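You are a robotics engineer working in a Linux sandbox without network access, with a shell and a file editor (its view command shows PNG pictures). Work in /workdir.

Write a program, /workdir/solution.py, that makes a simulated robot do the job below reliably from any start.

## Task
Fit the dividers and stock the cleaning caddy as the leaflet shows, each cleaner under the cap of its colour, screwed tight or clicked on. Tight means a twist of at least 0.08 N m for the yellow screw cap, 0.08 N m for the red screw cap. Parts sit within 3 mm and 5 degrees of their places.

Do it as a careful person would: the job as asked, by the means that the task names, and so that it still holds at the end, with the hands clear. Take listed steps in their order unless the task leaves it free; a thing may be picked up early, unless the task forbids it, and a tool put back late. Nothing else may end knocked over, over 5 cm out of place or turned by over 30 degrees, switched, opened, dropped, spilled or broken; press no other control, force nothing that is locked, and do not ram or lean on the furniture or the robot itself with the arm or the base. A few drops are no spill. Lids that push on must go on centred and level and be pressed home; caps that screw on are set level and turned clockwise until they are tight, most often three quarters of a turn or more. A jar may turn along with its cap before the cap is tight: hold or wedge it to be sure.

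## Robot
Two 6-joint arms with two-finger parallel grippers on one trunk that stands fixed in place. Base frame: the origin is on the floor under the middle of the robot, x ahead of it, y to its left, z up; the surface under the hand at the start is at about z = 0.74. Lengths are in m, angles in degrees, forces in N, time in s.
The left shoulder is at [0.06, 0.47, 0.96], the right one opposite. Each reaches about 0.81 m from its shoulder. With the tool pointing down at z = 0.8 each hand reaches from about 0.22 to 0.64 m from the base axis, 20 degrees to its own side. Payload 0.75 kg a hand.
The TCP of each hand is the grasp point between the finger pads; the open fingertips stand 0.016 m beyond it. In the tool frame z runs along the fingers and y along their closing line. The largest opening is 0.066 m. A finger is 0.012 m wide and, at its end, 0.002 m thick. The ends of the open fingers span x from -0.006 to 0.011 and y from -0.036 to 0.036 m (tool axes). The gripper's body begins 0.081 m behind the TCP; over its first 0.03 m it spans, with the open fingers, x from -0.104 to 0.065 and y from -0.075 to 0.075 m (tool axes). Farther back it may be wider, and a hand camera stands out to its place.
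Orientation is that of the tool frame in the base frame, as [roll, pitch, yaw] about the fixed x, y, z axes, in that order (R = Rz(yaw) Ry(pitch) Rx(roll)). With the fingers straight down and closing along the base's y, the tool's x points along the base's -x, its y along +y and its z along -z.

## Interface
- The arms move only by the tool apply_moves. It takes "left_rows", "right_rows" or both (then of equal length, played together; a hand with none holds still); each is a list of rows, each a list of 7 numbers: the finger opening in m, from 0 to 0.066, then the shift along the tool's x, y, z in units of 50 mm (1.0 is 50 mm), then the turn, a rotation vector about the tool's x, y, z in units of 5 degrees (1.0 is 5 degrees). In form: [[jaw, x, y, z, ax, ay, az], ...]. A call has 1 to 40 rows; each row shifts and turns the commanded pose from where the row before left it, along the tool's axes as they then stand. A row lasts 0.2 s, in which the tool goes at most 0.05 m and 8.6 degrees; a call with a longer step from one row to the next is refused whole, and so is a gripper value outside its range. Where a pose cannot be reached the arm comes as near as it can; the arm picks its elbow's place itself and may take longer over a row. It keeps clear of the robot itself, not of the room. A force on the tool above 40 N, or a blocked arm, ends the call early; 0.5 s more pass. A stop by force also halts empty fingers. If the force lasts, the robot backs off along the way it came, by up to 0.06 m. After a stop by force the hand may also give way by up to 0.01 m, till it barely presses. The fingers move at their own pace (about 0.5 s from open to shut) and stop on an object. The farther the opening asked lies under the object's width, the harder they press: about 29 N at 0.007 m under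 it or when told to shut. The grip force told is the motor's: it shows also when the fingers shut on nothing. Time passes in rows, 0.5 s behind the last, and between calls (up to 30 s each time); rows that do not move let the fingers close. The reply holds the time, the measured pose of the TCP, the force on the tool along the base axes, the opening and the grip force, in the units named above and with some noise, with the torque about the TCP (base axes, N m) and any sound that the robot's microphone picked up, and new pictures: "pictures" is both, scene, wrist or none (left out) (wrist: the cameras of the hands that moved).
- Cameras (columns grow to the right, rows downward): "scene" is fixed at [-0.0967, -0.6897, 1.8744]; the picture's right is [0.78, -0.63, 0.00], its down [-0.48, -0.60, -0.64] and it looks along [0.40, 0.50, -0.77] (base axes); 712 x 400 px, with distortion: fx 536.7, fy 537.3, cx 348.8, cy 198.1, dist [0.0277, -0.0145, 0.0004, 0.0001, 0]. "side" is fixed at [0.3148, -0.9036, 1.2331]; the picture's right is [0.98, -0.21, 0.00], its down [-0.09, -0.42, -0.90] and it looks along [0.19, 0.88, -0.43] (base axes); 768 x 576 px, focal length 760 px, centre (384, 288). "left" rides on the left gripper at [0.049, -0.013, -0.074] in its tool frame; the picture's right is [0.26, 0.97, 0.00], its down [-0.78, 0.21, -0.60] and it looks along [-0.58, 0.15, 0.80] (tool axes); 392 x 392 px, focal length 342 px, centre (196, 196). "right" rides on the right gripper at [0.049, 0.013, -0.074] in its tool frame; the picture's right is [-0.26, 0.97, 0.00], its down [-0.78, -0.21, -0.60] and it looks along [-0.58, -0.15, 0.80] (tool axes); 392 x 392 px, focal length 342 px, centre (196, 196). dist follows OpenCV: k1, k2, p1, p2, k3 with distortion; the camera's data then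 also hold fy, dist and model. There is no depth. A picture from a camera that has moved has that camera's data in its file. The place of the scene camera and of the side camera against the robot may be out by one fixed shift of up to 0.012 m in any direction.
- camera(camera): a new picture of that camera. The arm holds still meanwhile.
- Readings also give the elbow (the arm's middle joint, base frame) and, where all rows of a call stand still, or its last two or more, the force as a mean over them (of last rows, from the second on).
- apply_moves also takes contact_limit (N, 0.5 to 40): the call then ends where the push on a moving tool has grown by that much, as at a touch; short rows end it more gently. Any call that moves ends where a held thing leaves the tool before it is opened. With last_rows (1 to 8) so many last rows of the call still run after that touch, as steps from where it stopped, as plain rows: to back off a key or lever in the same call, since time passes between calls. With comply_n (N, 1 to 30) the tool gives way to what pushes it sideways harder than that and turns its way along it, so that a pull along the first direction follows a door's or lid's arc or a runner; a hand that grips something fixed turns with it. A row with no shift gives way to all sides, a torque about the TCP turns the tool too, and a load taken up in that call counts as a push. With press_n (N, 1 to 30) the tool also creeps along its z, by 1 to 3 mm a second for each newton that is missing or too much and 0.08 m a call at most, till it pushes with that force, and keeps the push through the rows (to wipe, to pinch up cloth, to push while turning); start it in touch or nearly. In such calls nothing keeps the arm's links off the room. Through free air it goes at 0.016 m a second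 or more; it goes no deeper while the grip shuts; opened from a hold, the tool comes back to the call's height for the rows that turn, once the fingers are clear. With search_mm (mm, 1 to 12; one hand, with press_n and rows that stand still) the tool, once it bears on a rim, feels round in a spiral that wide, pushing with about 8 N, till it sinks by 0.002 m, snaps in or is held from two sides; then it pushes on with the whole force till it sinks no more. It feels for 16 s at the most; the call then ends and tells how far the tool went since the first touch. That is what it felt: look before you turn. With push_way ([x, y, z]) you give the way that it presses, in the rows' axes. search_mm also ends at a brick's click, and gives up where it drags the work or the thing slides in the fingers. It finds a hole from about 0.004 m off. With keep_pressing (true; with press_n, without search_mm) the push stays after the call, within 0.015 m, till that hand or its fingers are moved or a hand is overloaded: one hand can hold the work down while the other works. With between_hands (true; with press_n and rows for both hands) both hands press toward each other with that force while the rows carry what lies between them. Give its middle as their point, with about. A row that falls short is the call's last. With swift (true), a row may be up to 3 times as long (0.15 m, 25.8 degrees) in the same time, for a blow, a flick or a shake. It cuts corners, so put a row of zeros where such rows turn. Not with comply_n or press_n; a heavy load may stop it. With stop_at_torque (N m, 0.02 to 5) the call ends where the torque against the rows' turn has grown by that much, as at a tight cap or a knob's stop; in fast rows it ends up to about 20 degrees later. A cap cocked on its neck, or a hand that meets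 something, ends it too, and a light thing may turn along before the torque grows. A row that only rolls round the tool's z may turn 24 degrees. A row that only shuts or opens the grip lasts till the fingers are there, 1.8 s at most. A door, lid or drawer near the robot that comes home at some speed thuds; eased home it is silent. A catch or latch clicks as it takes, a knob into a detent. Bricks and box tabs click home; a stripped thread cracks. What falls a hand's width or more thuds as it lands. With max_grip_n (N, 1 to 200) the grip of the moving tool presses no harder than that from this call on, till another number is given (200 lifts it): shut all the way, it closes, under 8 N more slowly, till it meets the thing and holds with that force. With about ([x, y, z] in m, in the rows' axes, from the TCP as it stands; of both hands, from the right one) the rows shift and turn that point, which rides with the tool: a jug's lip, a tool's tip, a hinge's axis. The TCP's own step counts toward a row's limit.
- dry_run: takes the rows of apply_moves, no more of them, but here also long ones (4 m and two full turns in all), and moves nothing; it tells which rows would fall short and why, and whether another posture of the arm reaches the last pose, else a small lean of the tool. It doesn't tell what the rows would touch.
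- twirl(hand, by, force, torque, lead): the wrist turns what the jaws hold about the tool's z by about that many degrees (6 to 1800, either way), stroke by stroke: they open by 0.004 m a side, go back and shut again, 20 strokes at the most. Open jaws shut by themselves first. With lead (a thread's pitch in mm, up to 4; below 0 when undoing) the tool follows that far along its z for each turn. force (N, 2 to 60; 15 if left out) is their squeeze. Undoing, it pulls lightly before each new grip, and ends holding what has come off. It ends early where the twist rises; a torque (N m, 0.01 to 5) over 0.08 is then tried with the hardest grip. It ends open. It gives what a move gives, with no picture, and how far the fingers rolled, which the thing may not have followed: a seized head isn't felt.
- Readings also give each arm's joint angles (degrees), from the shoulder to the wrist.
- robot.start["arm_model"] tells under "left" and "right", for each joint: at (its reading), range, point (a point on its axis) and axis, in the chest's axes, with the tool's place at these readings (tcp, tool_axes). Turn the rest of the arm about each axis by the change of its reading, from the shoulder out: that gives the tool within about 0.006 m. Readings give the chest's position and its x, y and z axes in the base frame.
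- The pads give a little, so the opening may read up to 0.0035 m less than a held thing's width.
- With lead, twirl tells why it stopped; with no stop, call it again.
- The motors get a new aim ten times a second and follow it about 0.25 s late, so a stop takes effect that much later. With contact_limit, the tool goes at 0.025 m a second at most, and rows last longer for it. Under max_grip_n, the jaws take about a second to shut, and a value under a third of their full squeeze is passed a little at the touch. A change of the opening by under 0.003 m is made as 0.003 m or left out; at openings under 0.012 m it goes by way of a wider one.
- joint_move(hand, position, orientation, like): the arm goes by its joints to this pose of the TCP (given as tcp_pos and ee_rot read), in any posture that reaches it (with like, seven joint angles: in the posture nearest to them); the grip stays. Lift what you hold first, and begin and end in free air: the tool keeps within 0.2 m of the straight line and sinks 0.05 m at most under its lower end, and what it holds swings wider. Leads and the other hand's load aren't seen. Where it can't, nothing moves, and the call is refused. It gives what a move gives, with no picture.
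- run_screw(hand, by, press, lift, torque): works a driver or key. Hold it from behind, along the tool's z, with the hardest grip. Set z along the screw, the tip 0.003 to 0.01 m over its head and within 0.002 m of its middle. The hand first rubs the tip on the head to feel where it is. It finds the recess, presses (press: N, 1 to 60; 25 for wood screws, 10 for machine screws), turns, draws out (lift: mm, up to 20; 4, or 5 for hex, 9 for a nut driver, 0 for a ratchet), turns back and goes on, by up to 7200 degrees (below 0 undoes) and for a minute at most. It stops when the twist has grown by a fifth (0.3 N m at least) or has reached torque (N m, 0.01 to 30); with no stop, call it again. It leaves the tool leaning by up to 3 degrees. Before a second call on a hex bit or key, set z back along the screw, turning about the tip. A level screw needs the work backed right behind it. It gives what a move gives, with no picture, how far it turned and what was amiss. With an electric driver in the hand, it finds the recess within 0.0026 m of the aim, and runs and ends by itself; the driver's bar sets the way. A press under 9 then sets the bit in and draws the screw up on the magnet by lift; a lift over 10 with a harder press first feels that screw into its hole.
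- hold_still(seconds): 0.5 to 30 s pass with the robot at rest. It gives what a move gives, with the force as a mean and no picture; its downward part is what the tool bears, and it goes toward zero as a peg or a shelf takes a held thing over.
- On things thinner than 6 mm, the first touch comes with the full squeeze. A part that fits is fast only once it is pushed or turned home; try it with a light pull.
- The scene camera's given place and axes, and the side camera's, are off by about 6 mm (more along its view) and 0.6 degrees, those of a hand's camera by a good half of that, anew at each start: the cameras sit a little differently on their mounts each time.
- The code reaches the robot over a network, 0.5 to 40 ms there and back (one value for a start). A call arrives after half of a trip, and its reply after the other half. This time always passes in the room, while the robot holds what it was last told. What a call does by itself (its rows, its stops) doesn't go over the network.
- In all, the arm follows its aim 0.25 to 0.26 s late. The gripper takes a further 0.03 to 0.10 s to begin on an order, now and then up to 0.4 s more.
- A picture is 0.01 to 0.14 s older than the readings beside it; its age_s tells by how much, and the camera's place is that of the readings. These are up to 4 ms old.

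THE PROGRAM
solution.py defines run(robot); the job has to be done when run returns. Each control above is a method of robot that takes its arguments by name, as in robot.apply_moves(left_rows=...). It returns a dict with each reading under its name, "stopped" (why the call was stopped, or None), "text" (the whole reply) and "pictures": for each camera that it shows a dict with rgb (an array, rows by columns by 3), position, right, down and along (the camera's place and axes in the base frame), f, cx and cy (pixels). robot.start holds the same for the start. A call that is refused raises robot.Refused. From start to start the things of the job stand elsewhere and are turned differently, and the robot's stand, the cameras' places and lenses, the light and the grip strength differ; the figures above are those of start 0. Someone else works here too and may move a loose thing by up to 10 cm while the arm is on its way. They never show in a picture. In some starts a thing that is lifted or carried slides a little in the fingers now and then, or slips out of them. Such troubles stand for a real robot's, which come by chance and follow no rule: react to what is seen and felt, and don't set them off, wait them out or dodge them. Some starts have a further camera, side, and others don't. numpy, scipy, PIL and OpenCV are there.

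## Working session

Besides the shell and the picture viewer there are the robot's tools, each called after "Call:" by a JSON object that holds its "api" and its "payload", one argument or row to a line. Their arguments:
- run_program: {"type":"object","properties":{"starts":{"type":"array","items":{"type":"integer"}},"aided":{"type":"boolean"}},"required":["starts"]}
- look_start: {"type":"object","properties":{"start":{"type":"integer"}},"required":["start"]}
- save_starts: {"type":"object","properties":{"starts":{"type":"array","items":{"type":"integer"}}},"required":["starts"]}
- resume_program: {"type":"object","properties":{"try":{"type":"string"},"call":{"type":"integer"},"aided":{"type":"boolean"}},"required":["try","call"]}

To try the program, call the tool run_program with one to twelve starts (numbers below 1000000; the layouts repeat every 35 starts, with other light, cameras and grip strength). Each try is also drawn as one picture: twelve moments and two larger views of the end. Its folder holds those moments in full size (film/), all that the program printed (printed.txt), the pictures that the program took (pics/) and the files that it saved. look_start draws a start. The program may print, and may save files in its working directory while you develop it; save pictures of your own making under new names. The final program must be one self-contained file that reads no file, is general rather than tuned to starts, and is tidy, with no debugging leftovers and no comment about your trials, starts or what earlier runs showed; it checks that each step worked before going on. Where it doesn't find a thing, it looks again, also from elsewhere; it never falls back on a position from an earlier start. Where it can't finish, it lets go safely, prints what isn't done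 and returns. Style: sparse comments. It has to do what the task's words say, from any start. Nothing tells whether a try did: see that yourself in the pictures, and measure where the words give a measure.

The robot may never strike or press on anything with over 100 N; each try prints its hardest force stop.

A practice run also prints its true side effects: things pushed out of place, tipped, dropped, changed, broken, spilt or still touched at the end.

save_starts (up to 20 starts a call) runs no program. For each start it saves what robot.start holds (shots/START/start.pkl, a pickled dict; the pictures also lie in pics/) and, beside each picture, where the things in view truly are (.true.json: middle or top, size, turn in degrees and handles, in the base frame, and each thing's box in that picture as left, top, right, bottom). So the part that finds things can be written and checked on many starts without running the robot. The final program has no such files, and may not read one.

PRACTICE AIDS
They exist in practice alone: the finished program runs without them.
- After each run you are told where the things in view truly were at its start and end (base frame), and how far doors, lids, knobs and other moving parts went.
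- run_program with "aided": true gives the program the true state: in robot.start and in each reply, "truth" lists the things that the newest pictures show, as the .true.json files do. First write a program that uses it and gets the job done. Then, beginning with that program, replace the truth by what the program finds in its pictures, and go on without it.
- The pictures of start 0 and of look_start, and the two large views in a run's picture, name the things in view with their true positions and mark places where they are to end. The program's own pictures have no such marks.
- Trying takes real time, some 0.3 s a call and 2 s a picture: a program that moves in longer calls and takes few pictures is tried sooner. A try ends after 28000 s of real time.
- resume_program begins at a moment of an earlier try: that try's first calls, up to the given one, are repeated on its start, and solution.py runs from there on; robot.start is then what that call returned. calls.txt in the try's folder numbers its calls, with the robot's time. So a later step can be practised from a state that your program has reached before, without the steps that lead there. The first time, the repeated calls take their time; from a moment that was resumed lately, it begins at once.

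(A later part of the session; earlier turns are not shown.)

```bash
cd /workdir && ls && wc -l src/*.py *.py
```

```text
__pycache__
build.py
cal.py
calposes.pkl
cams.py
dev.py
devrun.py
dims.json
kin.py
lib.py
models0.py
mont.py
pics
runs
shots
solution.py
src
start0
t1.py
t10.py
t11.py
t2.py
t3.py
t4.py
t5.py
t6.py
t7.py
t8.py
t9.py
top.py
truth.py
v
views.py
x1.py
   121 src/a_geom.py
    62 src/b_things.py
   209 src/c_pic.py
    90 src/d_belief.py
   135 src/e_arm.py
   217 src/f_scene.py
   196 src/g_body.py
    98 src/h_search.py
   105 src/i_handle.py
    58 src/j_job.py
     7 build.py
    51 cal.py
    20 cams.py
    28 dev.py
    32 devrun.py
    29 kin.py
    44 lib.py
    32 models0.py
    17 mont.py
  1355 solution.py
    14 t1.py
    10 t10.py
    23 t11.py
    41 t2.py
    39 t3.py
    19 t4.py
    10 t5.py
    29 t6.py
    23 t7.py
    16 t8.py
    14 t9.py
    14 top.py
     9 truth.py
    16 views.py
    10 x1.py
  3193 total
```

```bash
cd /workdir && cat src/a_geom.py src/b_things.py
```

```text
from collections import namedtuple
from functools import lru_cache
from itertools import product

import cv2
import numpy as np
from scipy.linalg import block_diag
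from scipy.spatial import ConvexHull
from scipy.spatial.transform import Rotation

MM = 0.001
DEG = np.pi / 180
UP = np.array([0.0, 0.0, 1.0])
TABLE = 0.74


def rot(v):
    return cv2.Rodrigues(np.asarray(v, float))[0]


def rotvec(R):
    return Rotation.from_matrix(R).as_rotvec()


def frame(p=(0, 0, 0), R=None):
    T = np.eye(4)
    T[:3, 3] = p
    if R is not None:
        T[:3, :3] = R
    return T


def standing(x, y, z, yaw=0.0):
    return frame((x, y, z), rot(UP * yaw))


def inv(T):
    return frame(-T[:3, :3].T @ T[:3, 3], T[:3, :3].T)


def carry(T, X):
    return np.asarray(X) @ T[:3, :3].T + T[:3, 3]


def nudge(T, d):
    """Shift a pose by d[:3] and turn it about its own origin by d[3:], both in the outer frame."""
    return frame(T[:3, 3] + d[:3], rot(d[3:]) @ T[:3, :3])


def gap(A, B):
    return np.r_[B[:3, 3] - A[:3, 3], rotvec(B[:3, :3] @ A[:3, :3].T)]


def heading(T):
    return np.arctan2(T[1, 0] - T[0, 1], T[0, 0] + T[1, 1])


def tilt(T):
    return np.arccos(np.clip(abs(T[2, 2]), 0, 1))


def wrap(a, period=2 * np.pi):
    return (a + period / 2) % period - period / 2


def norm(v):
    return float(np.linalg.norm(v))


def ramp(x, lo, hi):
    return np.clip((x - lo) / (hi - lo), 0, 1)


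def spread(side, height, lean, yaw):
    """Standard deviations of a pose, from mm and degrees."""
    return np.array([side * MM, side * MM, height * MM, lean * DEG, lean * DEG, yaw * DEG])


def skew(v):
    return np.array([[0, -v[2], v[1]], [v[2], 0, -v[0]], [-v[1], v[0], 0]])


class Solid:
    """A convex piece of a thing: its corners in mm, its paint, and whether its outline is measured."""

    def __init__(self, corners, paint, traced=True):
        self.verts = np.asarray(corners, float) * MM
        self.paint, self.traced = paint, traced
        planes = ConvexHull(self.verts).equations
        self.planes = planes[np.unique(planes.round(6), axis=0, return_index=True)[1]]
        self.centre = (self.verts.min(0) + self.verts.max(0)) / 2
        self.radius = np.linalg.norm(self.verts - self.centre, axis=1).max()

    def hit(self, origin, rays):
        t = np.full(len(rays), np.inf)
        to = self.centre - origin
        near = np.flatnonzero(to @ to - (rays @ to) ** 2 < self.radius ** 2)
        if len(near):
            slope = rays[near] @ self.planes[:, :3].T
            slope[slope == 0] = 1e-12
            cross = -(self.planes[:, :3] @ origin + self.planes[:, 3]) / slope
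            enter = np.where(slope < 0, cross, -np.inf).max(1)
            leave = np.where(slope > 0, cross, np.inf).min(1)
            ok = (enter < leave) & (enter > 0)
            t[near[ok]] = enter[ok]
        return t


def block(xs, ys, zs):
    return [(x, y, z) for x in xs for y in ys for z in zs]


def lathe(*rings):
    a = np.arange(40) * np.pi / 20
    return np.vstack([np.c_[r * np.cos(a), r * np.sin(a), np.full(40, z)] for r, z in rings])


def rounded(half, radius, z):
    a = np.concatenate([(k + np.linspace(0, 1, 4)) * np.pi / 2 for k in range(4)])
    side = np.repeat([(1, 1), (-1, 1), (-1, -1), (1, -1)], 4, axis=0)
    return np.c_[side * (np.asarray(half) - radius) + radius * np.c_[np.cos(a), np.sin(a)], np.full(16, z)]
def caddy_shape():
    solids = [Solid(block((-102, 102), (-67, 67), (0, 3)), "white", traced=False),
              Solid(block((-44, 44), (-69.2, -68.9), (15.5, 48.4)), "teal")]
    for s in (1, -1):
        solids += [Solid(block((-104.2, 104.2), (s * 66.3, s * 68.9), (0, 62.3)), "white"),
                   Solid(block((s * 101.6, s * 104.2), (-68.9, 68.9), (0, 62.3)), "white"),
                   Solid(block((s * 104.2, s * 116.4), (-39.4, 39.4), (58.5, 62)), "white")]
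    return solids


def long_shape():
    teeth = ((-100.8, -36.8), (-32.2, 32.2), (36.8, 100.8))
    return [Solid(block((-100.8, 100.8), (-1.5, 1.5), (0, 27.5)), "teal")] + [
        Solid(block(xs, (-1.5, 1.5), (26, 55.9)), "teal") for xs in teeth]


def short_shape():
    return [Solid(block((-65.4, 65.4), (-1.5, 1.5), (28.3, 55.9)), "teal")] + [
        Solid(block((s * 2.3, s * 65.4), (-1.5, 1.5), (0, 30)), "teal") for s in (1, -1)]


def bottle_shape(colour):
    body = [rounded(24.6, 2.2, 0), rounded(26.6, 4.2, 2), rounded(26.6, 4.2, 83.8), rounded(23, 1, 87.4)]
    return [Solid(np.vstack(body), colour), Solid(lathe((25, 87.4), (11.7, 101)), colour),
            Solid(lathe((11.7, 101), (11.7, 110.6)), colour), Solid(lathe((10.7, 110.6), (10.7, 110.8)), "metal")]


def can_shape(colour):
    return [Solid(lathe((24.7, 0), (24.7, 101.4), (23.7, 102.4)), colour),
            Solid(lathe((21.2, 102.4), (10.9, 115.4)), "metal"), Solid(lathe((5.2, 115.4), (5.2, 125)), "metal")]


def shaker_shape(colour):
    return [Solid(lathe((26.7, 0), (26.7, 84.1), (25.7, 85.1)), colour),
            Solid(lathe((23.3, 85.1), (23.3, 94), (22.3, 95)), "metal")]


def cap_shape(colour, radius, height):
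    return [Solid(lathe((radius, 0), (radius, height - 0.6), (radius - 0.6, height)), colour)]


@lru_cache(maxsize=None)
def finger_shapes(jaw, traced):
    y = jaw / MM / 2
    tips = [Solid(block((-1.35, 8.28), (s * y, s * (y + 2.63)), (14.9,))
                  + block((-22.7, 20.5), (s * (y + 5.8), s * (y + 28.1)), (-45,)), "dark", traced) for s in (1, -1)]
    return tips + [Solid(block((-25, 25), (s * (y + 5), s * (y + 36)), (-45, -66)), "dark", False) for s in (1, -1)]


GRIPPER = [Solid(block(*spans), "dark", False) for spans in (
    ((-25, 25), (-75, 75), (-115, -78)), ((25, 68), (-25, 25), (-102, -80)),
    ((-115, -25), (-22, 22), (-160, -100)), ((-30, 30), (-35, 35), (-230, -115)))]

# the leaflet's plan, seen from the label: colour, kind, column and row, in the order of its steps
STOCK = (("yellow", "bottle", -1, 1), ("blue", "can", 0, 1), ("orange", "can", 1, 1),
         ("green", "shaker", -1, -1), ("purple", "shaker", 0, -1), ("red", "bottle", 1, -1))
CELL = (69 * MM, 34 * MM)
CADDY_FLOOR = 3 * MM
CADDY_RIM = 62 * MM
TRAY = 4 * MM
CLEANER_SHAPES = {"bottle": bottle_shape, "can": can_shape, "shaker": shaker_shape}
CAP_SIZES = {"bottle": (17.5, 19.0), "can": (24.9, 31.8), "shaker": (27.4, 14.9)}
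```

```bash
cd /workdir && cat src/c_pic.py src/d_belief.py
```

```text
# hue and its tolerance in degrees, and the saturation from which a paint counts
HUES = {"red": (2, 13, 0.33), "orange": (27, 13, 0.38), "yellow": (52, 16, 0.36), "green": (122, 22, 0.3),
        "teal": (182, 15, 0.34), "blue": (216, 20, 0.28), "purple": (272, 28, 0.26)}
OPPONENT = np.array([[0.23, 0.23, 0.23], [0.707, -0.707, 0.0], [0.408, 0.408, -0.816]], np.float32)


class Picture:
    def __init__(self, data):
        self.rgb = data["rgb"]
        self.size = np.array(self.rgb.shape[1::-1])
        self.focal = np.array([data["f"], data.get("fy", data["f"])])
        self.middle = np.array([data["cx"], data["cy"]]) - 0.5
        self.dist = np.asarray(data.get("dist", np.zeros(5)), float)
        axes = np.linalg.svd(np.c_[data["right"], data["down"], data["along"]])
        self.given = frame(data["position"], axes[0] @ axes[2])
        img = cv2.GaussianBlur(self.rgb.astype(np.float32), (0, 0), 0.7)
        self.colour = img @ OPPONENT.T
        hue, sat, val = cv2.split(cv2.cvtColor(img / 255, cv2.COLOR_RGB2HSV))
        self.paint = {}
        for name, (centre, width, least) in HUES.items():
            off = wrap(hue - centre, 360)
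            if name == "orange":  # where red is clipped, orange drifts toward yellow
                off = np.where(off > 0, off * ramp(img[..., 0], 262, 238), off)
            self.paint[name] = (ramp(np.abs(off), width * 1.25, width * 0.8) * ramp(sat, least - 0.1, least + 0.1)
                                * ramp(sat * val, 0.03, 0.09))
        warmth = img[..., 0] / (img[..., 1] + 1)
        self.paint["white"] = ramp(warmth, 0.8, 1.0) * ramp(sat, 0.3, 0.2) * ramp(val, 0.12, 0.3)
        self.paint["metal"] = self.paint["white"] * 0.6
        self.paint["dark"] = ramp(val, 0.55, 0.15) * ramp(sat * val, 0.16, 0.08)

    def project(self, Q):
        xy = Q[:, :2] / Q[:, 2:]
        if self.dist.any():
            k1, k2, p1, p2, k3 = self.dist
            x, y = xy.T
            r = np.minimum(x * x + y * y, 1.5)
            s = 1 + r * (k1 + r * (k2 + r * k3))
            xy = np.c_[x * s + 2 * p1 * x * y + p2 * (r + 2 * x * x), y * s + p1 * (r + 2 * y * y) + 2 * p2 * x * y]
        return xy * self.focal + self.middle

    def flow(self, Q, centre):
        """How the points' pixels move with a shift of their thing and a turn about its centre."""
        shift = np.zeros((len(Q), 2, 3))
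        shift[:, 0, 0], shift[:, 1, 1], shift[:, :, 2] = 1, 1, -Q[:, :2] / Q[:, 2:]
        shift *= self.focal[:, None] / Q[:, 2, None, None]
        return np.concatenate([shift, np.cross((Q - centre)[:, None], shift)], axis=2)

    def rays(self, uv):
        xy = (np.asarray(uv, float).reshape(-1, 2) - self.middle) / self.focal
        if self.dist.any():
            xy = cv2.undistortPoints(xy[:, None], np.eye(3), self.dist)[:, 0]
        d = np.c_[xy, np.ones(len(xy))]
        return d / np.linalg.norm(d, axis=1, keepdims=True)

    def inside(self, uv, margin=3):
        return ((uv > margin) & (uv < self.size - 1 - margin)).all(-1)


def sample(img, uv):
    shape = uv.shape[:-1]
    flat = uv.reshape(-1, uv.shape[-2], 2).astype(np.float32)
    out = cv2.remap(img, flat, None, cv2.INTER_LINEAR, borderMode=cv2.BORDER_REPLICATE)
    return out.reshape(shape + img.shape[2:])


def cast(pieces, rays):
    """The nearest piece along each camera ray (-1 for none); pieces are (name, solid, pose in the camera)."""
    depth, which = np.full(len(rays), np.inf), np.full(len(rays), -1)
    last = None
    for k, (name, solid, T) in enumerate(pieces):
        if T is not last:
            origin, local, last = inv(T)[:3, 3], rays @ T[:3, :3], T
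        t = solid.hit(origin, local)
        closer = t < depth
        depth[closer], which[closer] = t[closer], k
    return which, depth


class Outline:
    """Points on the visible borders of one thing, as a camera should see them."""

    def __init__(self, pic, thing, T, others):
        pieces = [(thing.name, solid, T) for solid in thing.solids] + others
        rims = [self.rim(pic, solid, T, k) for k, solid in enumerate(thing.solids) if solid.traced]
        rim = np.vstack(rims)
        self.X, self.normal, self.owner = rim[:, :3], rim[:, 3:5], rim[:, 5].astype(int)
        self.follow(pic, T)
        self.keep(pic.inside(self.uv))
        if not len(self.uv):
            return
        paints = np.array([p[1].paint for p in pieces] + ["none"])
        own = np.arange(len(pieces) + 1) < len(thing.solids)
        probes = pic.rays(self.uv + np.array([-0.7, 0.7, 3.0, -3.0])[:, None, None] * self.normal)
        distance = np.linalg.norm(self.Q, axis=1)
        which, depth = cast(pieces, np.vstack([probes, self.Q / distance[:, None]]))
        within, beside, beyond, deeper = which.reshape(5, -1)[:4]
        self.inner, self.outer = paints[self.owner], paints[beside]
        self.keep(own[within] & (paints[within] == self.inner) & (self.outer != self.inner) & (self.outer != "dark")
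                  & (distance < depth[-len(distance):] + 1.5 * MM) & (paints[beyond] == self.outer)
                  & ((paints[deeper] != "dark") | (self.inner == "dark")))

    @staticmethod
    def rim(pic, solid, T, owner):
        Q = carry(T, solid.verts)
        if Q[:, 2].min() < 0.008:
            return np.zeros((0, 6))
        uv = pic.project(Q)
        a = cv2.convexHull(uv.astype(np.float32), returnPoints=False)[:, 0]
        b = np.roll(a, -1)
        side = uv[b] - uv[a]
        length = np.linalg.norm(side, axis=1) + 1e-9
        ends = np.cumsum(length)
        s = np.arange(2, min(ends[-1], 6000), 4)
        e = np.searchsorted(ends, s)
        f = 1 - (ends[e] - s) / length[e]
        f = (f / Q[b[e], 2] / (f / Q[b[e], 2] + (1 - f) / Q[a[e], 2]))[:, None]
        normal = side[e, ::-1] * [1, -1] / length[e, None]
        normal *= np.sign(((uv[a[e]] - uv.mean(0)) * normal).sum(1))[:, None]
        return np.c_[solid.verts[a[e]] * (1 - f) + solid.verts[b[e]] * f, normal, np.full(len(s), owner)]

    def keep(self, mask):
        for key, value in list(vars(self).items()):
            setattr(self, key, value[mask])

    def follow(self, pic, T):
        self.Q = carry(T, self.X)
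        self.uv = pic.project(self.Q)
        self.flow = pic.flow(self.Q, T[:3, 3])

    def contrast(self, pic, inside, outside, rows=slice(None)):
        """How well the paints at these pairs of places suit the borders; one row for each point."""
        total = np.zeros(inside.shape[:2], np.float32)
        for names, sign in ((self.inner[rows], 1), (self.outer[rows], -1)):
            for name in set(names) - {"none"}:
                at = names == name
                weight = 0.3 if name in ("white", "metal") and sign < 0 else 1
                total[at] += sign * weight * (sample(pic.paint[name], inside[at]) - sample(pic.paint[name], outside[at]))
        return np.clip(total, 0, 1) * pic.inside(inside, 0) * pic.inside(outside, 0)

    def align(self, pic, S):
        """A rough change of pose, drawn from the covariance S, that lays the outline on the paint."""
        rows = slice(None, None, 1 + len(self.uv) // 90)
        flow, uv, normal = self.flow[rows], self.uv[rows, None], self.normal[rows, None]
        rng, root = np.random.default_rng(0), np.linalg.cholesky(S)
        mean, scatter = np.zeros(6), 1.4 * np.eye(6)
        for _ in range(5):
            draws = mean + np.vstack([np.zeros(6), rng.normal(size=(500, 6))]) @ scatter.T
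            moved = (flow @ root @ draws.T).transpose(0, 2, 1)
            reach = np.clip(0.5 * moved.std(1).mean(), 2, 8)
            at = uv + moved
            score = sum(self.contrast(pic, at - d * normal, at + d * normal, rows).mean(0) for d in (reach, reach / 2))
            best = draws[np.argsort(0.006 * (draws ** 2).sum(1) - score)[:25]]
            mean = best.mean(0)
            scatter = np.linalg.cholesky(np.cov(best.T) + 0.12 * scatter @ scatter.T)
        return root @ best[:5].mean(0)

    def search(self, pic, reach):
        """The two likeliest borders on each normal: their offsets in pixels and their weights."""
        line = self.uv[:, None] + np.arange(-reach - 3, reach + 4)[:, None] * self.normal[:, None]
        along = self.normal[:, None, ::-1] * [1, -1]
        colour = sum(sample(pic.colour, line + k * along) for k in (-1.2, 0, 1.2)) / 3
        slope = np.linalg.norm(colour[:, 3:-1] - colour[:, 1:-3], axis=2) / 2
        n = line.shape[1]
        step = sum(self.contrast(pic, line[:, 3 - k:n - 3 - k], line[:, 3 + k:n - 3 + k]) for k in (2, 3)) / 2
        left, mid, right = slope[:, :-2], slope[:, 1:-1], slope[:, 2:]
        score = ((mid >= left) & (mid > right)) * ramp(step, 0.05, 0.6) * mid / (mid + 4) * ramp(mid, 1.0, 2.5)
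        offset = np.arange(-reach, reach + 1) + 0.5 * (left - right) / np.minimum(left - 2 * mid + right, -1e-6)
        best = np.argsort(-score, axis=1)[:, :2]
        return np.take_along_axis(offset, best, 1), np.take_along_axis(score, best, 1)


Fit = namedtuple("Fit", "step information share points")


def trace(pic, thing, start, S, others, within=None):
    """Fit a thing's outline from the pose start, known to the covariance S; within limits its shift in pixels."""
    outline = Outline(pic, thing, start, others)
    if len(outline.uv) < 14:
        return None
    T, search = start, S
    if within:
        flow = outline.flow.mean(0)
        search = S - S @ flow.T @ np.linalg.solve(flow @ S @ flow.T + within ** 2 * np.eye(2), flow @ S)
    if np.einsum("nij,jk,nik->n", outline.flow, search, outline.flow).mean() > 2.5 ** 2:
        T = nudge(start, outline.align(pic, search))
        outline = Outline(pic, thing, T, others)
    # the seventh unknown is how far blur swells the outline
    prior = block_diag(np.linalg.inv(S), 1 / 0.35 ** 2)
    for reach, width in ((7, 3.0), (5, 1.6), (3, 0.9), (3, 0.7)):
        if width == 0.9 and norm(gap(start, T) * [1, 1, 1, 0.1, 0.1, 0.1]) > 2 * MM:
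            outline = Outline(pic, thing, T, others)
        n = len(outline.uv)
        if n < 14:
            return None
        offsets, scores = outline.search(pic, reach)
        J = np.c_[np.einsum("ni,nij->nj", outline.normal, outline.flow), np.ones(n)]
        so_far, step = np.r_[gap(start, T), 0], np.zeros(7)
        variance = (0.5 * width) ** 2 * max(1, n / 30)
        for _ in range(4):
            miss = offsets - (J @ step)[:, None]
            weights = scores / (1 + (miss / width) ** 2) ** 2
            pick = np.arange(n), weights.argmax(1)
            H = J.T @ (J * weights[pick][:, None]) / variance
            step = np.linalg.solve(H + prior, J.T @ (weights * offsets)[pick] / variance - prior @ so_far)
        T = nudge(T, step[:6])
        outline.follow(pic, T)
    good = ((np.abs(miss) < 1.1) & (scores > 0.08)).any(1)
    information = H[:6, :6] - np.outer(H[:6, 6], H[6, :6]) / (H[6, 6] + prior[6, 6])
    return Fit(gap(start, T), information, good.mean(), n)
def lever(R, p):
    """Maps a shift, and a turn about p, both in the axes R, to a twist about the base origin."""
    return np.block([[R, skew(p) @ R], [np.zeros((3, 3)), R]])


class Belief:
    """A Kalman filter over the errors of both arms, of their cameras and of every thing's pose."""

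    def __init__(self):
        self.P, self.members = np.zeros((0, 0)), []

    def enrol(self, member, sigmas):
        first = len(self.P)
        self.P = block_diag(self.P, np.diag(sigmas ** 2))
        self.members.append(member)
        return np.arange(first, len(self.P))

    def fade(self, slots, keep, sigmas):
        self.P[slots] *= keep
        self.P[:, slots] *= keep
        self.P[slots, slots] += sigmas ** 2

    def between(self, camera, node):
        """The node's pose in the camera, how the errors bear on it, and its covariance."""
        C, T = camera.where(), node.where()
        G = np.linalg.solve(lever(C[:3, :3], T[:3, 3]), node.jacobian() - camera.jacobian())
        return inv(C) @ T, G, G @ self.P @ G.T + np.diag(spread(0.1, 0.1, 0.05, 0.05) ** 2)

    def fuse(self, G, S, fit):
        PG, H = self.P @ G.T, fit.information
        change = PG @ np.linalg.solve(S, fit.step)
        self.P -= PG @ np.linalg.solve(np.eye(6) + H @ S, H) @ PG.T
        self.P = (self.P + self.P.T) / 2
        for member in self.members:
            member.correct(change[member.slots])


class Node:
    """An estimated pose, held in the frame of the hand or thing that carries it."""

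    def __init__(self, belief, name, solids=(), pose=None, parent=None, sigmas=np.zeros(6)):
        self.belief, self.name, self.solids, self.pose, self.parent = belief, name, solids, pose, parent
        self.slots = belief.enrol(self, sigmas)

    def where(self):
        return self.pose if self.parent is None else self.parent.where() @ self.pose

    def jacobian(self):
        J = np.zeros((6, len(self.belief.P))) if self.parent is None else self.parent.jacobian()
        axes = np.eye(3) if self.parent is None else self.parent.where()[:3, :3]
        J[:, self.slots] += lever(axes, self.where()[:3, 3])
        return J

    def correct(self, change):
        if self.pose is not None:
            self.pose = nudge(self.pose, change)

    def loosen(self, sigmas):
        self.belief.fade(self.slots, 1, sigmas)

    def put(self, pose, sigmas, parent=None):
        self.pose, self.parent = pose, parent
        self.belief.fade(self.slots, 0, sigmas)

    def hand_to(self, parent):
        T, J, P = self.where(), self.jacobian(), self.belief.P
        if parent is None:
            M = np.linalg.solve(lever(np.eye(3), T[:3, 3]), J)
        else:
            M = np.linalg.solve(lever(parent.where()[:3, :3], T[:3, 3]), J - parent.jacobian())
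            T = inv(parent.where()) @ T
        P[self.slots] = M @ P
        P[:, self.slots] = P @ M.T
        self.pose, self.parent = T, parent


class Thing(Node):
    def __init__(self, belief, name, kind, paint, solids):
        super().__init__(belief, name, solids)
        self.kind, self.paint = kind, paint
        corners = np.vstack([solid.verts for solid in solids])
        self.half, self.height = corners.max(0)[:2], corners[:, 2].max()
        self.middle = UP * self.height / 2
        self.radius = np.linalg.norm(corners - self.middle, axis=1).max()

    def centre(self):
        return carry(self.where(), self.middle)

    def top(self):
        return carry(self.where(), UP * self.height)
```

```bash
cd /workdir && cat src/e_arm.py src/f_scene.py
```

```text
UPPER, FORE, HAND, CROOK = 0.3, 0.3, 0.1997, 0.06
LOWEST = np.array([-170, -60, 19, -150, 14, -168]) * DEG
HIGHEST = np.array([170, 66, 150, 150, 120, 168]) * DEG
FRICTION = np.array([0.15, 0.9, 0.6, 0.2, 0.3, 0.15]) * DEG
ARM_ERRORS = np.r_[np.array([1.5, 1.5, 1.5, 3, 3, 3]) * DEG, spread(4, 4, 0.5, 0.5)]
WOBBLE = spread(0.8, 0.8, 0.2, 0.2)
MOUNT_ERRORS = spread(3, 3, 0.4, 0.4)


def about(axis, angle):
    return rot(np.eye(3)[axis] * angle)


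def pointing(yaw, lean=0.0, roll=0.0):
    """Tool axes, fingers down: lean swings them toward yaw, about their closing line; roll swings them leftward."""
    return about(2, yaw) @ about(0, roll) @ about(1, -lean) @ np.diag([-1.0, 1, -1])


class Arm:
    """One arm: its kinematics, the errors of its readings, and the aim that its motors hold."""

    def __init__(self, belief, name, start):
        self.belief, self.name, self.side = belief, name, 1 if name == "right" else -1
        self.shoulder = np.round(np.add(start["chest position"], start["arm_model"][name]["point"][1]), 3)
        self.errors, self.sag = np.zeros(18), np.zeros(6)
        self.slots = belief.enrol(self, np.r_[ARM_ERRORS, WOBBLE])
        self.read, self.held = self.reading(start), None
        self.sense(start)
        self.aim, self.jaw = self.read, self.width
        self.mount = inv(self.read) @ Picture(start["pictures"][name]).given
        self.camera = Node(belief, name + " camera", pose=self.mount, parent=self, sigmas=MOUNT_ERRORS)
        self.fingers = Node(belief, name + " fingers", pose=np.eye(4), parent=self)

    def reading(self, reply):
        turn = Rotation.from_euler("xyz", reply[self.name + "_ee_rot"], degrees=True)
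        return frame(reply[self.name + "_tcp_pos"], turn.as_matrix())

    def sense(self, reply):
        self.q = np.radians(reply[self.name + "_joint angles"])[[0, 1, 3, 4, 5, 6]]
        self.width, self.force = reply[self.name + "_grip_width"], np.array(reply[self.name + "_contact_force"])
        self.stands_at(self.reading(reply))

    def stands_at(self, read):
        keep = self.likeness(read)
        self.errors[12:] *= keep
        self.belief.fade(self.slots[12:], keep, WOBBLE * np.sqrt(1 - keep ** 2) * (2 if self.held else 1))
        self.belief.fade(self.slots[:6], 1, np.full(6, 0.03 * DEG) * np.sqrt(1 - keep ** 2))
        q = self.solve(read)
        self.read, self.q = read, self.q if q is None else q

    def took(self, pic):
        self.stands_at(pic.given @ inv(self.mount))

    def likeness(self, T):
        d = gap(self.read, T)
        return np.exp(-(norm(d[:3]) + 0.2 * norm(d[3:])) / 0.25)

    def chain(self, q):
        """The tool's pose, and a point and the axis of each joint."""
        s = self.side
        waist = about(2, s * q[0])
        upper = waist @ about(1, q[1])
        fore = upper @ about(1, q[2] - np.pi / 2)
        rolled = fore @ about(0, s * q[3])
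        hand = rolled @ about(1, q[4]) @ about(0, s * q[5])
        elbow = self.shoulder + upper @ (CROOK, 0, UPPER)
        wrist = elbow + FORE * fore[:, 0]
        points = np.array([self.shoulder, self.shoulder, elbow, wrist, wrist, wrist])
        axes = np.array([s * UP, waist[:, 1], waist[:, 1], s * fore[:, 0], rolled[:, 1], s * hand[:, 0]])
        return frame(wrist + HAND * hand[:, 0], hand @ about(1, np.pi / 2)), points, axes

    def solve(self, T):
        w = T[:3, 3] - HAND * T[:3, 2] - self.shoulder
        d, upper, crook = norm(w), np.hypot(CROOK, UPPER), np.arctan2(CROOK, UPPER)
        if not 0.1 < d < upper + FORE:
            return None
        waist = np.arctan2(w[1], w[0])
        shoulder = np.arccos(w[2] / d) - np.arccos((upper ** 2 + d * d - FORE ** 2) / (2 * upper * d)) - crook
        elbow = np.pi - np.arccos((upper ** 2 + FORE ** 2 - d * d) / (2 * upper * FORE)) + crook
        M = (about(2, waist) @ about(1, shoulder + elbow - np.pi / 2)).T @ T[:3, :3] @ about(1, -np.pi / 2)
        return np.array([self.side * waist, shoulder, elbow, self.side * np.arctan2(M[1, 0], -M[2, 0]),
                         np.arccos(np.clip(M[0, 0], -1, 1)), self.side * np.arctan2(M[0, 1], M[0, 2])])

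    def stand(self):
        return nudge(frame(self.shoulder), self.errors[6:12]) @ frame(-self.shoulder)

    def where(self):
        return nudge(self.stand() @ self.chain(self.q + self.errors[:6])[0], self.errors[12:])

    def joints(self, T, margin=0.0):
        """The joint readings at which the tool truly is at T, or None if that is out of range."""
        q = self.solve(inv(self.stand()) @ nudge(T, -self.errors[12:] * self.likeness(T)))
        if q is None:
            return None
        q = q - self.errors[:6]
        return q if (q > LOWEST + margin).all() and (q < HIGHEST - margin / 2).all() else None

    def jacobian(self):
        T, points, axes = self.chain(self.q + self.errors[:6])
        J = np.zeros((6, len(self.belief.P)))
        J[:, self.slots] = np.hstack([np.vstack([np.cross(points, axes).T, axes.T]),
                                      lever(np.eye(3), self.shoulder), lever(np.eye(3), T[:3, 3])])
        return J

    def correct(self, change):
        self.errors += change

    def rest(self, q):
        """The middle of the band, about their aim, in which friction lets the joints come to rest."""
        T, points, _ = self.chain(q)
        out = np.hypot(*(points[3] - self.shoulder)[:2])
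        return np.array([0, 1.15 * out, -0.27, 0, 0.17, 0]) * DEG + self.sag

    def rows(self, path):
        """Rows that lead the joints along a path; the aim runs ahead of them by their friction."""
        rows, last, self.way = [], self.q, np.zeros(6)
        for q in path:
            self.way = np.clip(self.way + (q - last) / (0.1 * DEG), -1, 1)
            aim = self.chain(np.maximum(q - self.rest(q) + self.way * FRICTION, LOWEST - 3 * DEG))[0]
            step = inv(self.aim) @ aim
            shift, turn = step[:3, 3], rotvec(step[:3, :3])
            parts = int(max(norm(shift) / 0.048, norm(turn) / (8.3 * DEG))) + 1
            for k in range(parts):
                rows.append([self.jaw, *(rot(-turn * k / parts) @ shift / parts / 0.05), *(turn / parts / (5 * DEG))])
            self.aim, last = aim, q
        return rows

    def learn(self, before):
        """Follow the band's middle from where the joints came to rest after a free move."""
        aimed = self.solve(self.aim)
        if aimed is not None:
            off = wrap(self.q - aimed) - self.rest(self.q)
            moved = (self.q - before) * np.sign(self.way) > 0.15 * DEG
            beyond = off - np.clip(off, -FRICTION - 0.1 * DEG, FRICTION + 0.1 * DEG)
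            self.sag += np.where(moved, 0.5 * (off + np.sign(self.way) * FRICTION - beyond), 0) + beyond
GOOD_FIT = 0.42
DEBUG = False


class Scene:
    """The things of the job, and what the hands' cameras tell about them."""

    def __init__(self, start):
        belief = self.belief = Belief()
        self.left, self.right = Arm(belief, "left", start), Arm(belief, "right", start)
        self.arms = (self.left, self.right)
        self.caddy = Thing(belief, "caddy", "caddy", "white", caddy_shape())
        self.dividers = [Thing(belief, "long divider", "divider", "teal", long_shape())] + [
            Thing(belief, f"short divider {k}", "divider", "teal", short_shape()) for k in (1, 2)]
        self.cleaners = [Thing(belief, f"{colour} {kind}", kind, colour, CLEANER_SHAPES[kind](colour))
                         for colour, kind, _, _ in STOCK]
        self.caps = [Thing(belief, f"{colour} cap", "cap", colour, cap_shape(colour, *CAP_SIZES[kind]))
                     for colour, kind, _, _ in STOCK]
        self.things = [self.caddy] + self.dividers + self.cleaners + self.caps

    def known(self):
        return [thing for thing in self.things if thing.pose is not None]

    def pieces(self, C, without=None, toward=None):
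        """The solids that a camera at C may see; with toward, only those in line with that thing."""
        back, pieces = inv(C), []
        for thing in self.known():
            T = back @ thing.where()
            if thing is not without and (toward is None or self.in_line(C[:3, 3], thing, toward)):
                pieces += [(thing.name, solid, T) for solid in thing.solids]
        for arm in self.arms:
            T = back @ arm.where()
            if arm.fingers is not without:
                own = norm(C[:3, 3] - arm.camera.where()[:3, 3]) < MM
                solids = finger_shapes(round(arm.width, 4), False) + ([] if own else GRIPPER)
                pieces += [(arm.name, solid, T) for solid in solids]
        return pieces

    @staticmethod
    def in_line(eye, a, b):
        u, v = a.centre() - eye, b.centre() - eye
        apart = np.arccos(np.clip(u @ v / norm(u) / norm(v), -1, 1))
        return apart < np.arcsin(min(1, a.radius / norm(u))) + np.arcsin(min(1, b.radius / norm(v))) + 0.1

    def fit(self, arm, pic, node, within=None):
        T, G, S = self.belief.between(arm.camera, node)
        others = self.pieces(arm.camera.where(), node, node if node in self.things else None)
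        return G, S, trace(pic, node, T, S, others, within)

    def fit_fingers(self, arm, pic):
        arm.fingers.solids = finger_shapes(round(arm.width, 4), True)
        return self.fit(arm, pic, arm.fingers)

    def in_view(self, arm, pic, thing):
        Q = carry(inv(arm.camera.where()), thing.centre())
        margin = thing.radius / max(Q[2], 0.05) * pic.focal[0] * 0.7
        return Q[2] > 0.03 and norm(Q) < 0.65 and pic.inside(pic.project(Q[None]), -margin)[0]

    def observe(self, arm, pic, things):
        """Refine the things' poses from a picture; returns the share of each one's outline that was found."""
        shares = {}
        for thing in things:
            if thing.pose is None or not self.in_view(arm, pic, thing):
                continue
            G, S, fit = self.fit(arm, pic, thing)
            if fit is None:
                continue
            if fit.share < 0.6 and fit.points > 30:
                saved = self.belief.P.copy()
                thing.loosen(spread(6, 6, 5, 5) if thing.parent in self.arms else spread(6, 1, 0.5, 4))
                wider = self.fit(arm, pic, thing)
                if wider[2] and wider[2].share > max(0.5, fit.share + 0.15) and wider[2].points > 0.6 * fit.points:
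                    G, S, fit = wider
                else:
                    self.belief.P = saved
            if fit.share > GOOD_FIT:
                self.belief.fuse(G, S, fit)
            shares[thing] = fit.share
        return shares

    @staticmethod
    def on_level(C, pic, uv, z):
        rays = pic.rays(uv) @ C[:3, :3].T
        return C[:3, 3] + rays * ((z - C[2, 3]) / np.minimum(rays[:, 2], -0.05))[:, None]

    @staticmethod
    def silhouette(C, pic, thing, pose, paint, grow=0):
        mask, T = np.zeros(pic.rgb.shape[:2], np.uint8), inv(C) @ pose
        for solid in thing.solids:
            Q = carry(T, solid.verts)
            if solid.paint == paint and Q[:, 2].min() > 0.01:
                cv2.fillConvexPoly(mask, cv2.convexHull(np.rint(pic.project(Q)).astype(np.int32)), 1)
        return cv2.dilate(mask, np.ones((2 * grow + 1,) * 2, np.uint8)) > 0

    def unclaimed(self, C, pic, thing):
        """Where the picture has the thing's paint and no other known thing accounts for it."""
        mask = pic.paint[thing.paint] > 0.5
        for other in self.known():
            if other is not thing and any(solid.paint == thing.paint for solid in other.solids):
                mask &= ~self.silhouette(C, pic, other, other.where(), thing.paint, 3)
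        return mask

    def blob_guesses(self, C, pic, thing):
        mask, foot, guesses = self.unclaimed(C, pic, thing), TABLE + TRAY, []
        count, labels, stats, _ = cv2.connectedComponentsWithStats(mask.astype(np.uint8), connectivity=4)
        for k in 1 + np.flatnonzero(stats[1:, cv2.CC_STAT_AREA] > 120):
            blob, options = np.argwhere(labels == k)[:, ::-1], []
            for level in (0.15, 0.3, 0.45, 0.6, 0.75) if thing in self.cleaners else (0.55,):
                points = self.on_level(C, pic, blob, foot + level * thing.height)[:, :2]
                centre, yaw = points.mean(0), 0.0
                if thing.kind == "divider":
                    along = np.linalg.eigh(np.cov(points.T))[1][:, 1]
                    ends = np.percentile((points - centre) @ along, [1, 99])
                    if not 0.55 < np.ptp(ends) / (2 * thing.half[0]) < 1.35:
                        continue
                    centre, yaw = centre + along * ends.mean(), np.arctan2(along[1], along[0])
                if 0.15 < centre[0] < (0.77 if thing.kind == "divider" else 0.72) and abs(centre[1]) < 0.65:
                    shape = self.silhouette(C, pic, thing, standing(*centre, foot, yaw), thing.paint)
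                    covered = (shape & mask).sum()
                    if covered > 0.15 * shape.sum() and len(blob) < 1.8 * shape.sum():
                        options.append((covered - 0.2 * shape.sum(), centre, yaw))
            if options:
                _, centre, yaw = max(options, key=lambda option: option[0])
                guesses += [(standing(*centre, foot, yaw + turn * DEG), blob)
                            for turn in ((0, 30, -30) if thing.kind == "bottle" else (0,))]
        return guesses

    def caddy_guesses(self, C, pic):
        """Slide the rim's shape, at many headings, over a map of all that is not table."""
        pitch, corner = 4 * MM, np.array([0.05, -0.6])
        cells = np.stack(np.meshgrid(np.arange(190), np.arange(300), indexing="ij"), -1)
        Q = carry(inv(C), np.dstack([corner + cells * pitch, np.full(cells.shape[:2], TABLE + CADDY_RIM)]))
        uv = pic.project(np.maximum(Q, (-9, -9, 0.01)).reshape(-1, 3)).reshape(cells.shape)
        solid = pic.paint["white"]
        if any(thing.parent is self.caddy for thing in self.known()):
            solid = np.max([solid] + [pic.paint[name] for name in HUES], axis=0)
        seen = pic.inside(uv) * (1 - sample(pic.paint["dark"], uv))
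        top = (seen * (sample(solid, uv) - 0.5)).astype(np.float32)
        offsets = np.stack(np.meshgrid(*[np.arange(-38, 39) * pitch] * 2, indexing="ij"), -1)
        peaks = []
        for yaw in np.radians(np.arange(0, 180, 10)):
            out = (np.abs(offsets @ about(2, yaw)[:2, :2]) - (0.105, 0.069)).max(-1)
            inner, ring = out < 0, (out > 0.008) & (out < 0.032)
            score = cv2.filter2D(top, -1, inner / inner.sum() - ring / ring.sum(), borderType=cv2.BORDER_CONSTANT)
            score[int((0.68 - corner[0]) / pitch):] = -1
            cell = np.unravel_index(score.argmax(), score.shape)
            peaks.append((score.max(), standing(*(corner + np.array(cell) * pitch), TABLE, yaw)))
        peaks.sort(key=lambda peak: -peak[0])
        return [(T, None) for score, T in peaks[:4] if score > 0.3]

    def filled(self, C, pic, thing, pose):
        """How much of the thing shows at this pose, and the share of that which has its paint; labels are left out."""
        T = inv(C) @ pose
        corners = pic.project(np.maximum(np.vstack([carry(T, solid.verts) for solid in thing.solids]), (-9, -9, 0.02)))
        uv = np.stack(np.meshgrid(*np.linspace(corners.min(0), corners.max(0), 30).T), -1).reshape(-1, 2)
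        rays = pic.rays(uv)
        which, depth = cast([(thing.name, solid, T) for solid in thing.solids], rays)
        uv, rays, depth, which = (a[which >= 0] for a in (uv, rays, depth, which))
        shown = pic.inside(uv, 0) & (cast(self.pieces(C, thing, thing), rays)[1] > depth)
        plain = shown & (np.array([solid.paint for solid in thing.solids])[which] == thing.paint)
        if thing in self.cleaners:
            plain &= carry(inv(T), rays * depth[:, None])[:, 2] > 0.68 * thing.height
        if plain.sum() < 5:
            return 0.0, 0.0
        return shown.mean(), (sample(pic.paint[thing.paint], uv[None, plain]) > (0.5 if thing is self.caddy else 0.2)).mean()

    def find(self, arm, pic, thing):
        """Search a picture for a thing, wherever it may stand."""
        C, best = arm.camera.where(), None
        before, saved = (thing.pose, thing.parent), self.belief.P.copy()
        sigmas = {"caddy": spread(50, 0.2, 0.1, 8), "divider": spread(50, 1, 0.7, 8),
                  "bottle": spread(50, 1.5, 0.2, 12)}.get(thing.kind, spread(50, 2, 0.2, 0.5))
        for T, blob in self.caddy_guesses(C, pic) if thing is self.caddy else self.blob_guesses(C, pic, thing):
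            thing.put(T, sigmas)
            G, S, fit = self.fit(arm, pic, thing, within=12)
            if fit is None or fit.points < (100 if thing is self.caddy else 25):
                continue
            thing.pose = C @ nudge(inv(C) @ T, fit.step)
            shown, fill = self.filled(C, pic, thing, thing.pose)
            merit = fit.share * ramp(shown, 0.45, 0.65) * (ramp(fill, 0.7, 0.9) if thing in self.caps else ramp(fill, 0.55, 0.8))
            if blob is not None:
                merit *= self.silhouette(C, pic, thing, thing.pose, thing.paint, 2)[blob[:, 1], blob[:, 0]].mean() ** 2
            if DEBUG: print('      ',thing.name,thing.pose[:3,3],'share %.2f n %d shown %.2f fill %.2f merit %.2f'%(fit.share,fit.points,shown,fill,merit),self.crowded(thing))
            if merit > (best[0] if best else 0.42) and not self.crowded(thing):
                best = merit, T, G, S, fit
        if best is None:
            (thing.pose, thing.parent), self.belief.P = before, saved
            return False
        thing.put(best[1], sigmas)
        self.belief.fuse(*best[2:])
        return True

    def crowded(self, thing):
        """Whether this pose would put the thing and another loose one in the same place."""
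        for other in self.known():
            if other is not thing and other.parent is None:
                for a, b in ((thing, other), (other, thing)):
                    if (np.abs(carry(inv(a.where()), b.centre())[:2]) < a.half + 0.3 * b.half.min()).all():
                        return True
        return False

    def label_side(self, arm, pic):
        """+1 if the picture shows the label where the caddy's pose has it, -1 if opposite, 0 if it cannot tell."""
        C, T = arm.camera.where(), self.caddy.where()
        for side in (1, -1):
            patch = carry(T, MM * np.array(block(np.arange(-38, 39, 4), (-69.5 * side,), np.arange(20, 45, 4))))
            sight = C[:3, 3] - patch.mean(0)
            if -side * T[:3, 1] @ sight < 0.17 * norm(sight):
                continue
            Q = carry(inv(C), patch)
            distance = np.linalg.norm(Q, axis=1)
            uv = pic.project(Q)
            shown = pic.inside(uv) & (cast(self.pieces(C), Q / distance[:, None])[1] > distance - 3 * MM)
            if shown.mean() > 0.35:
                teal, white = (sample(pic.paint[name], uv[None, shown]).mean() for name in ("teal", "white"))
                return side if teal > 0.25 else -side if teal < 0.04 and white > 0.5 else 0
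        return 0
```

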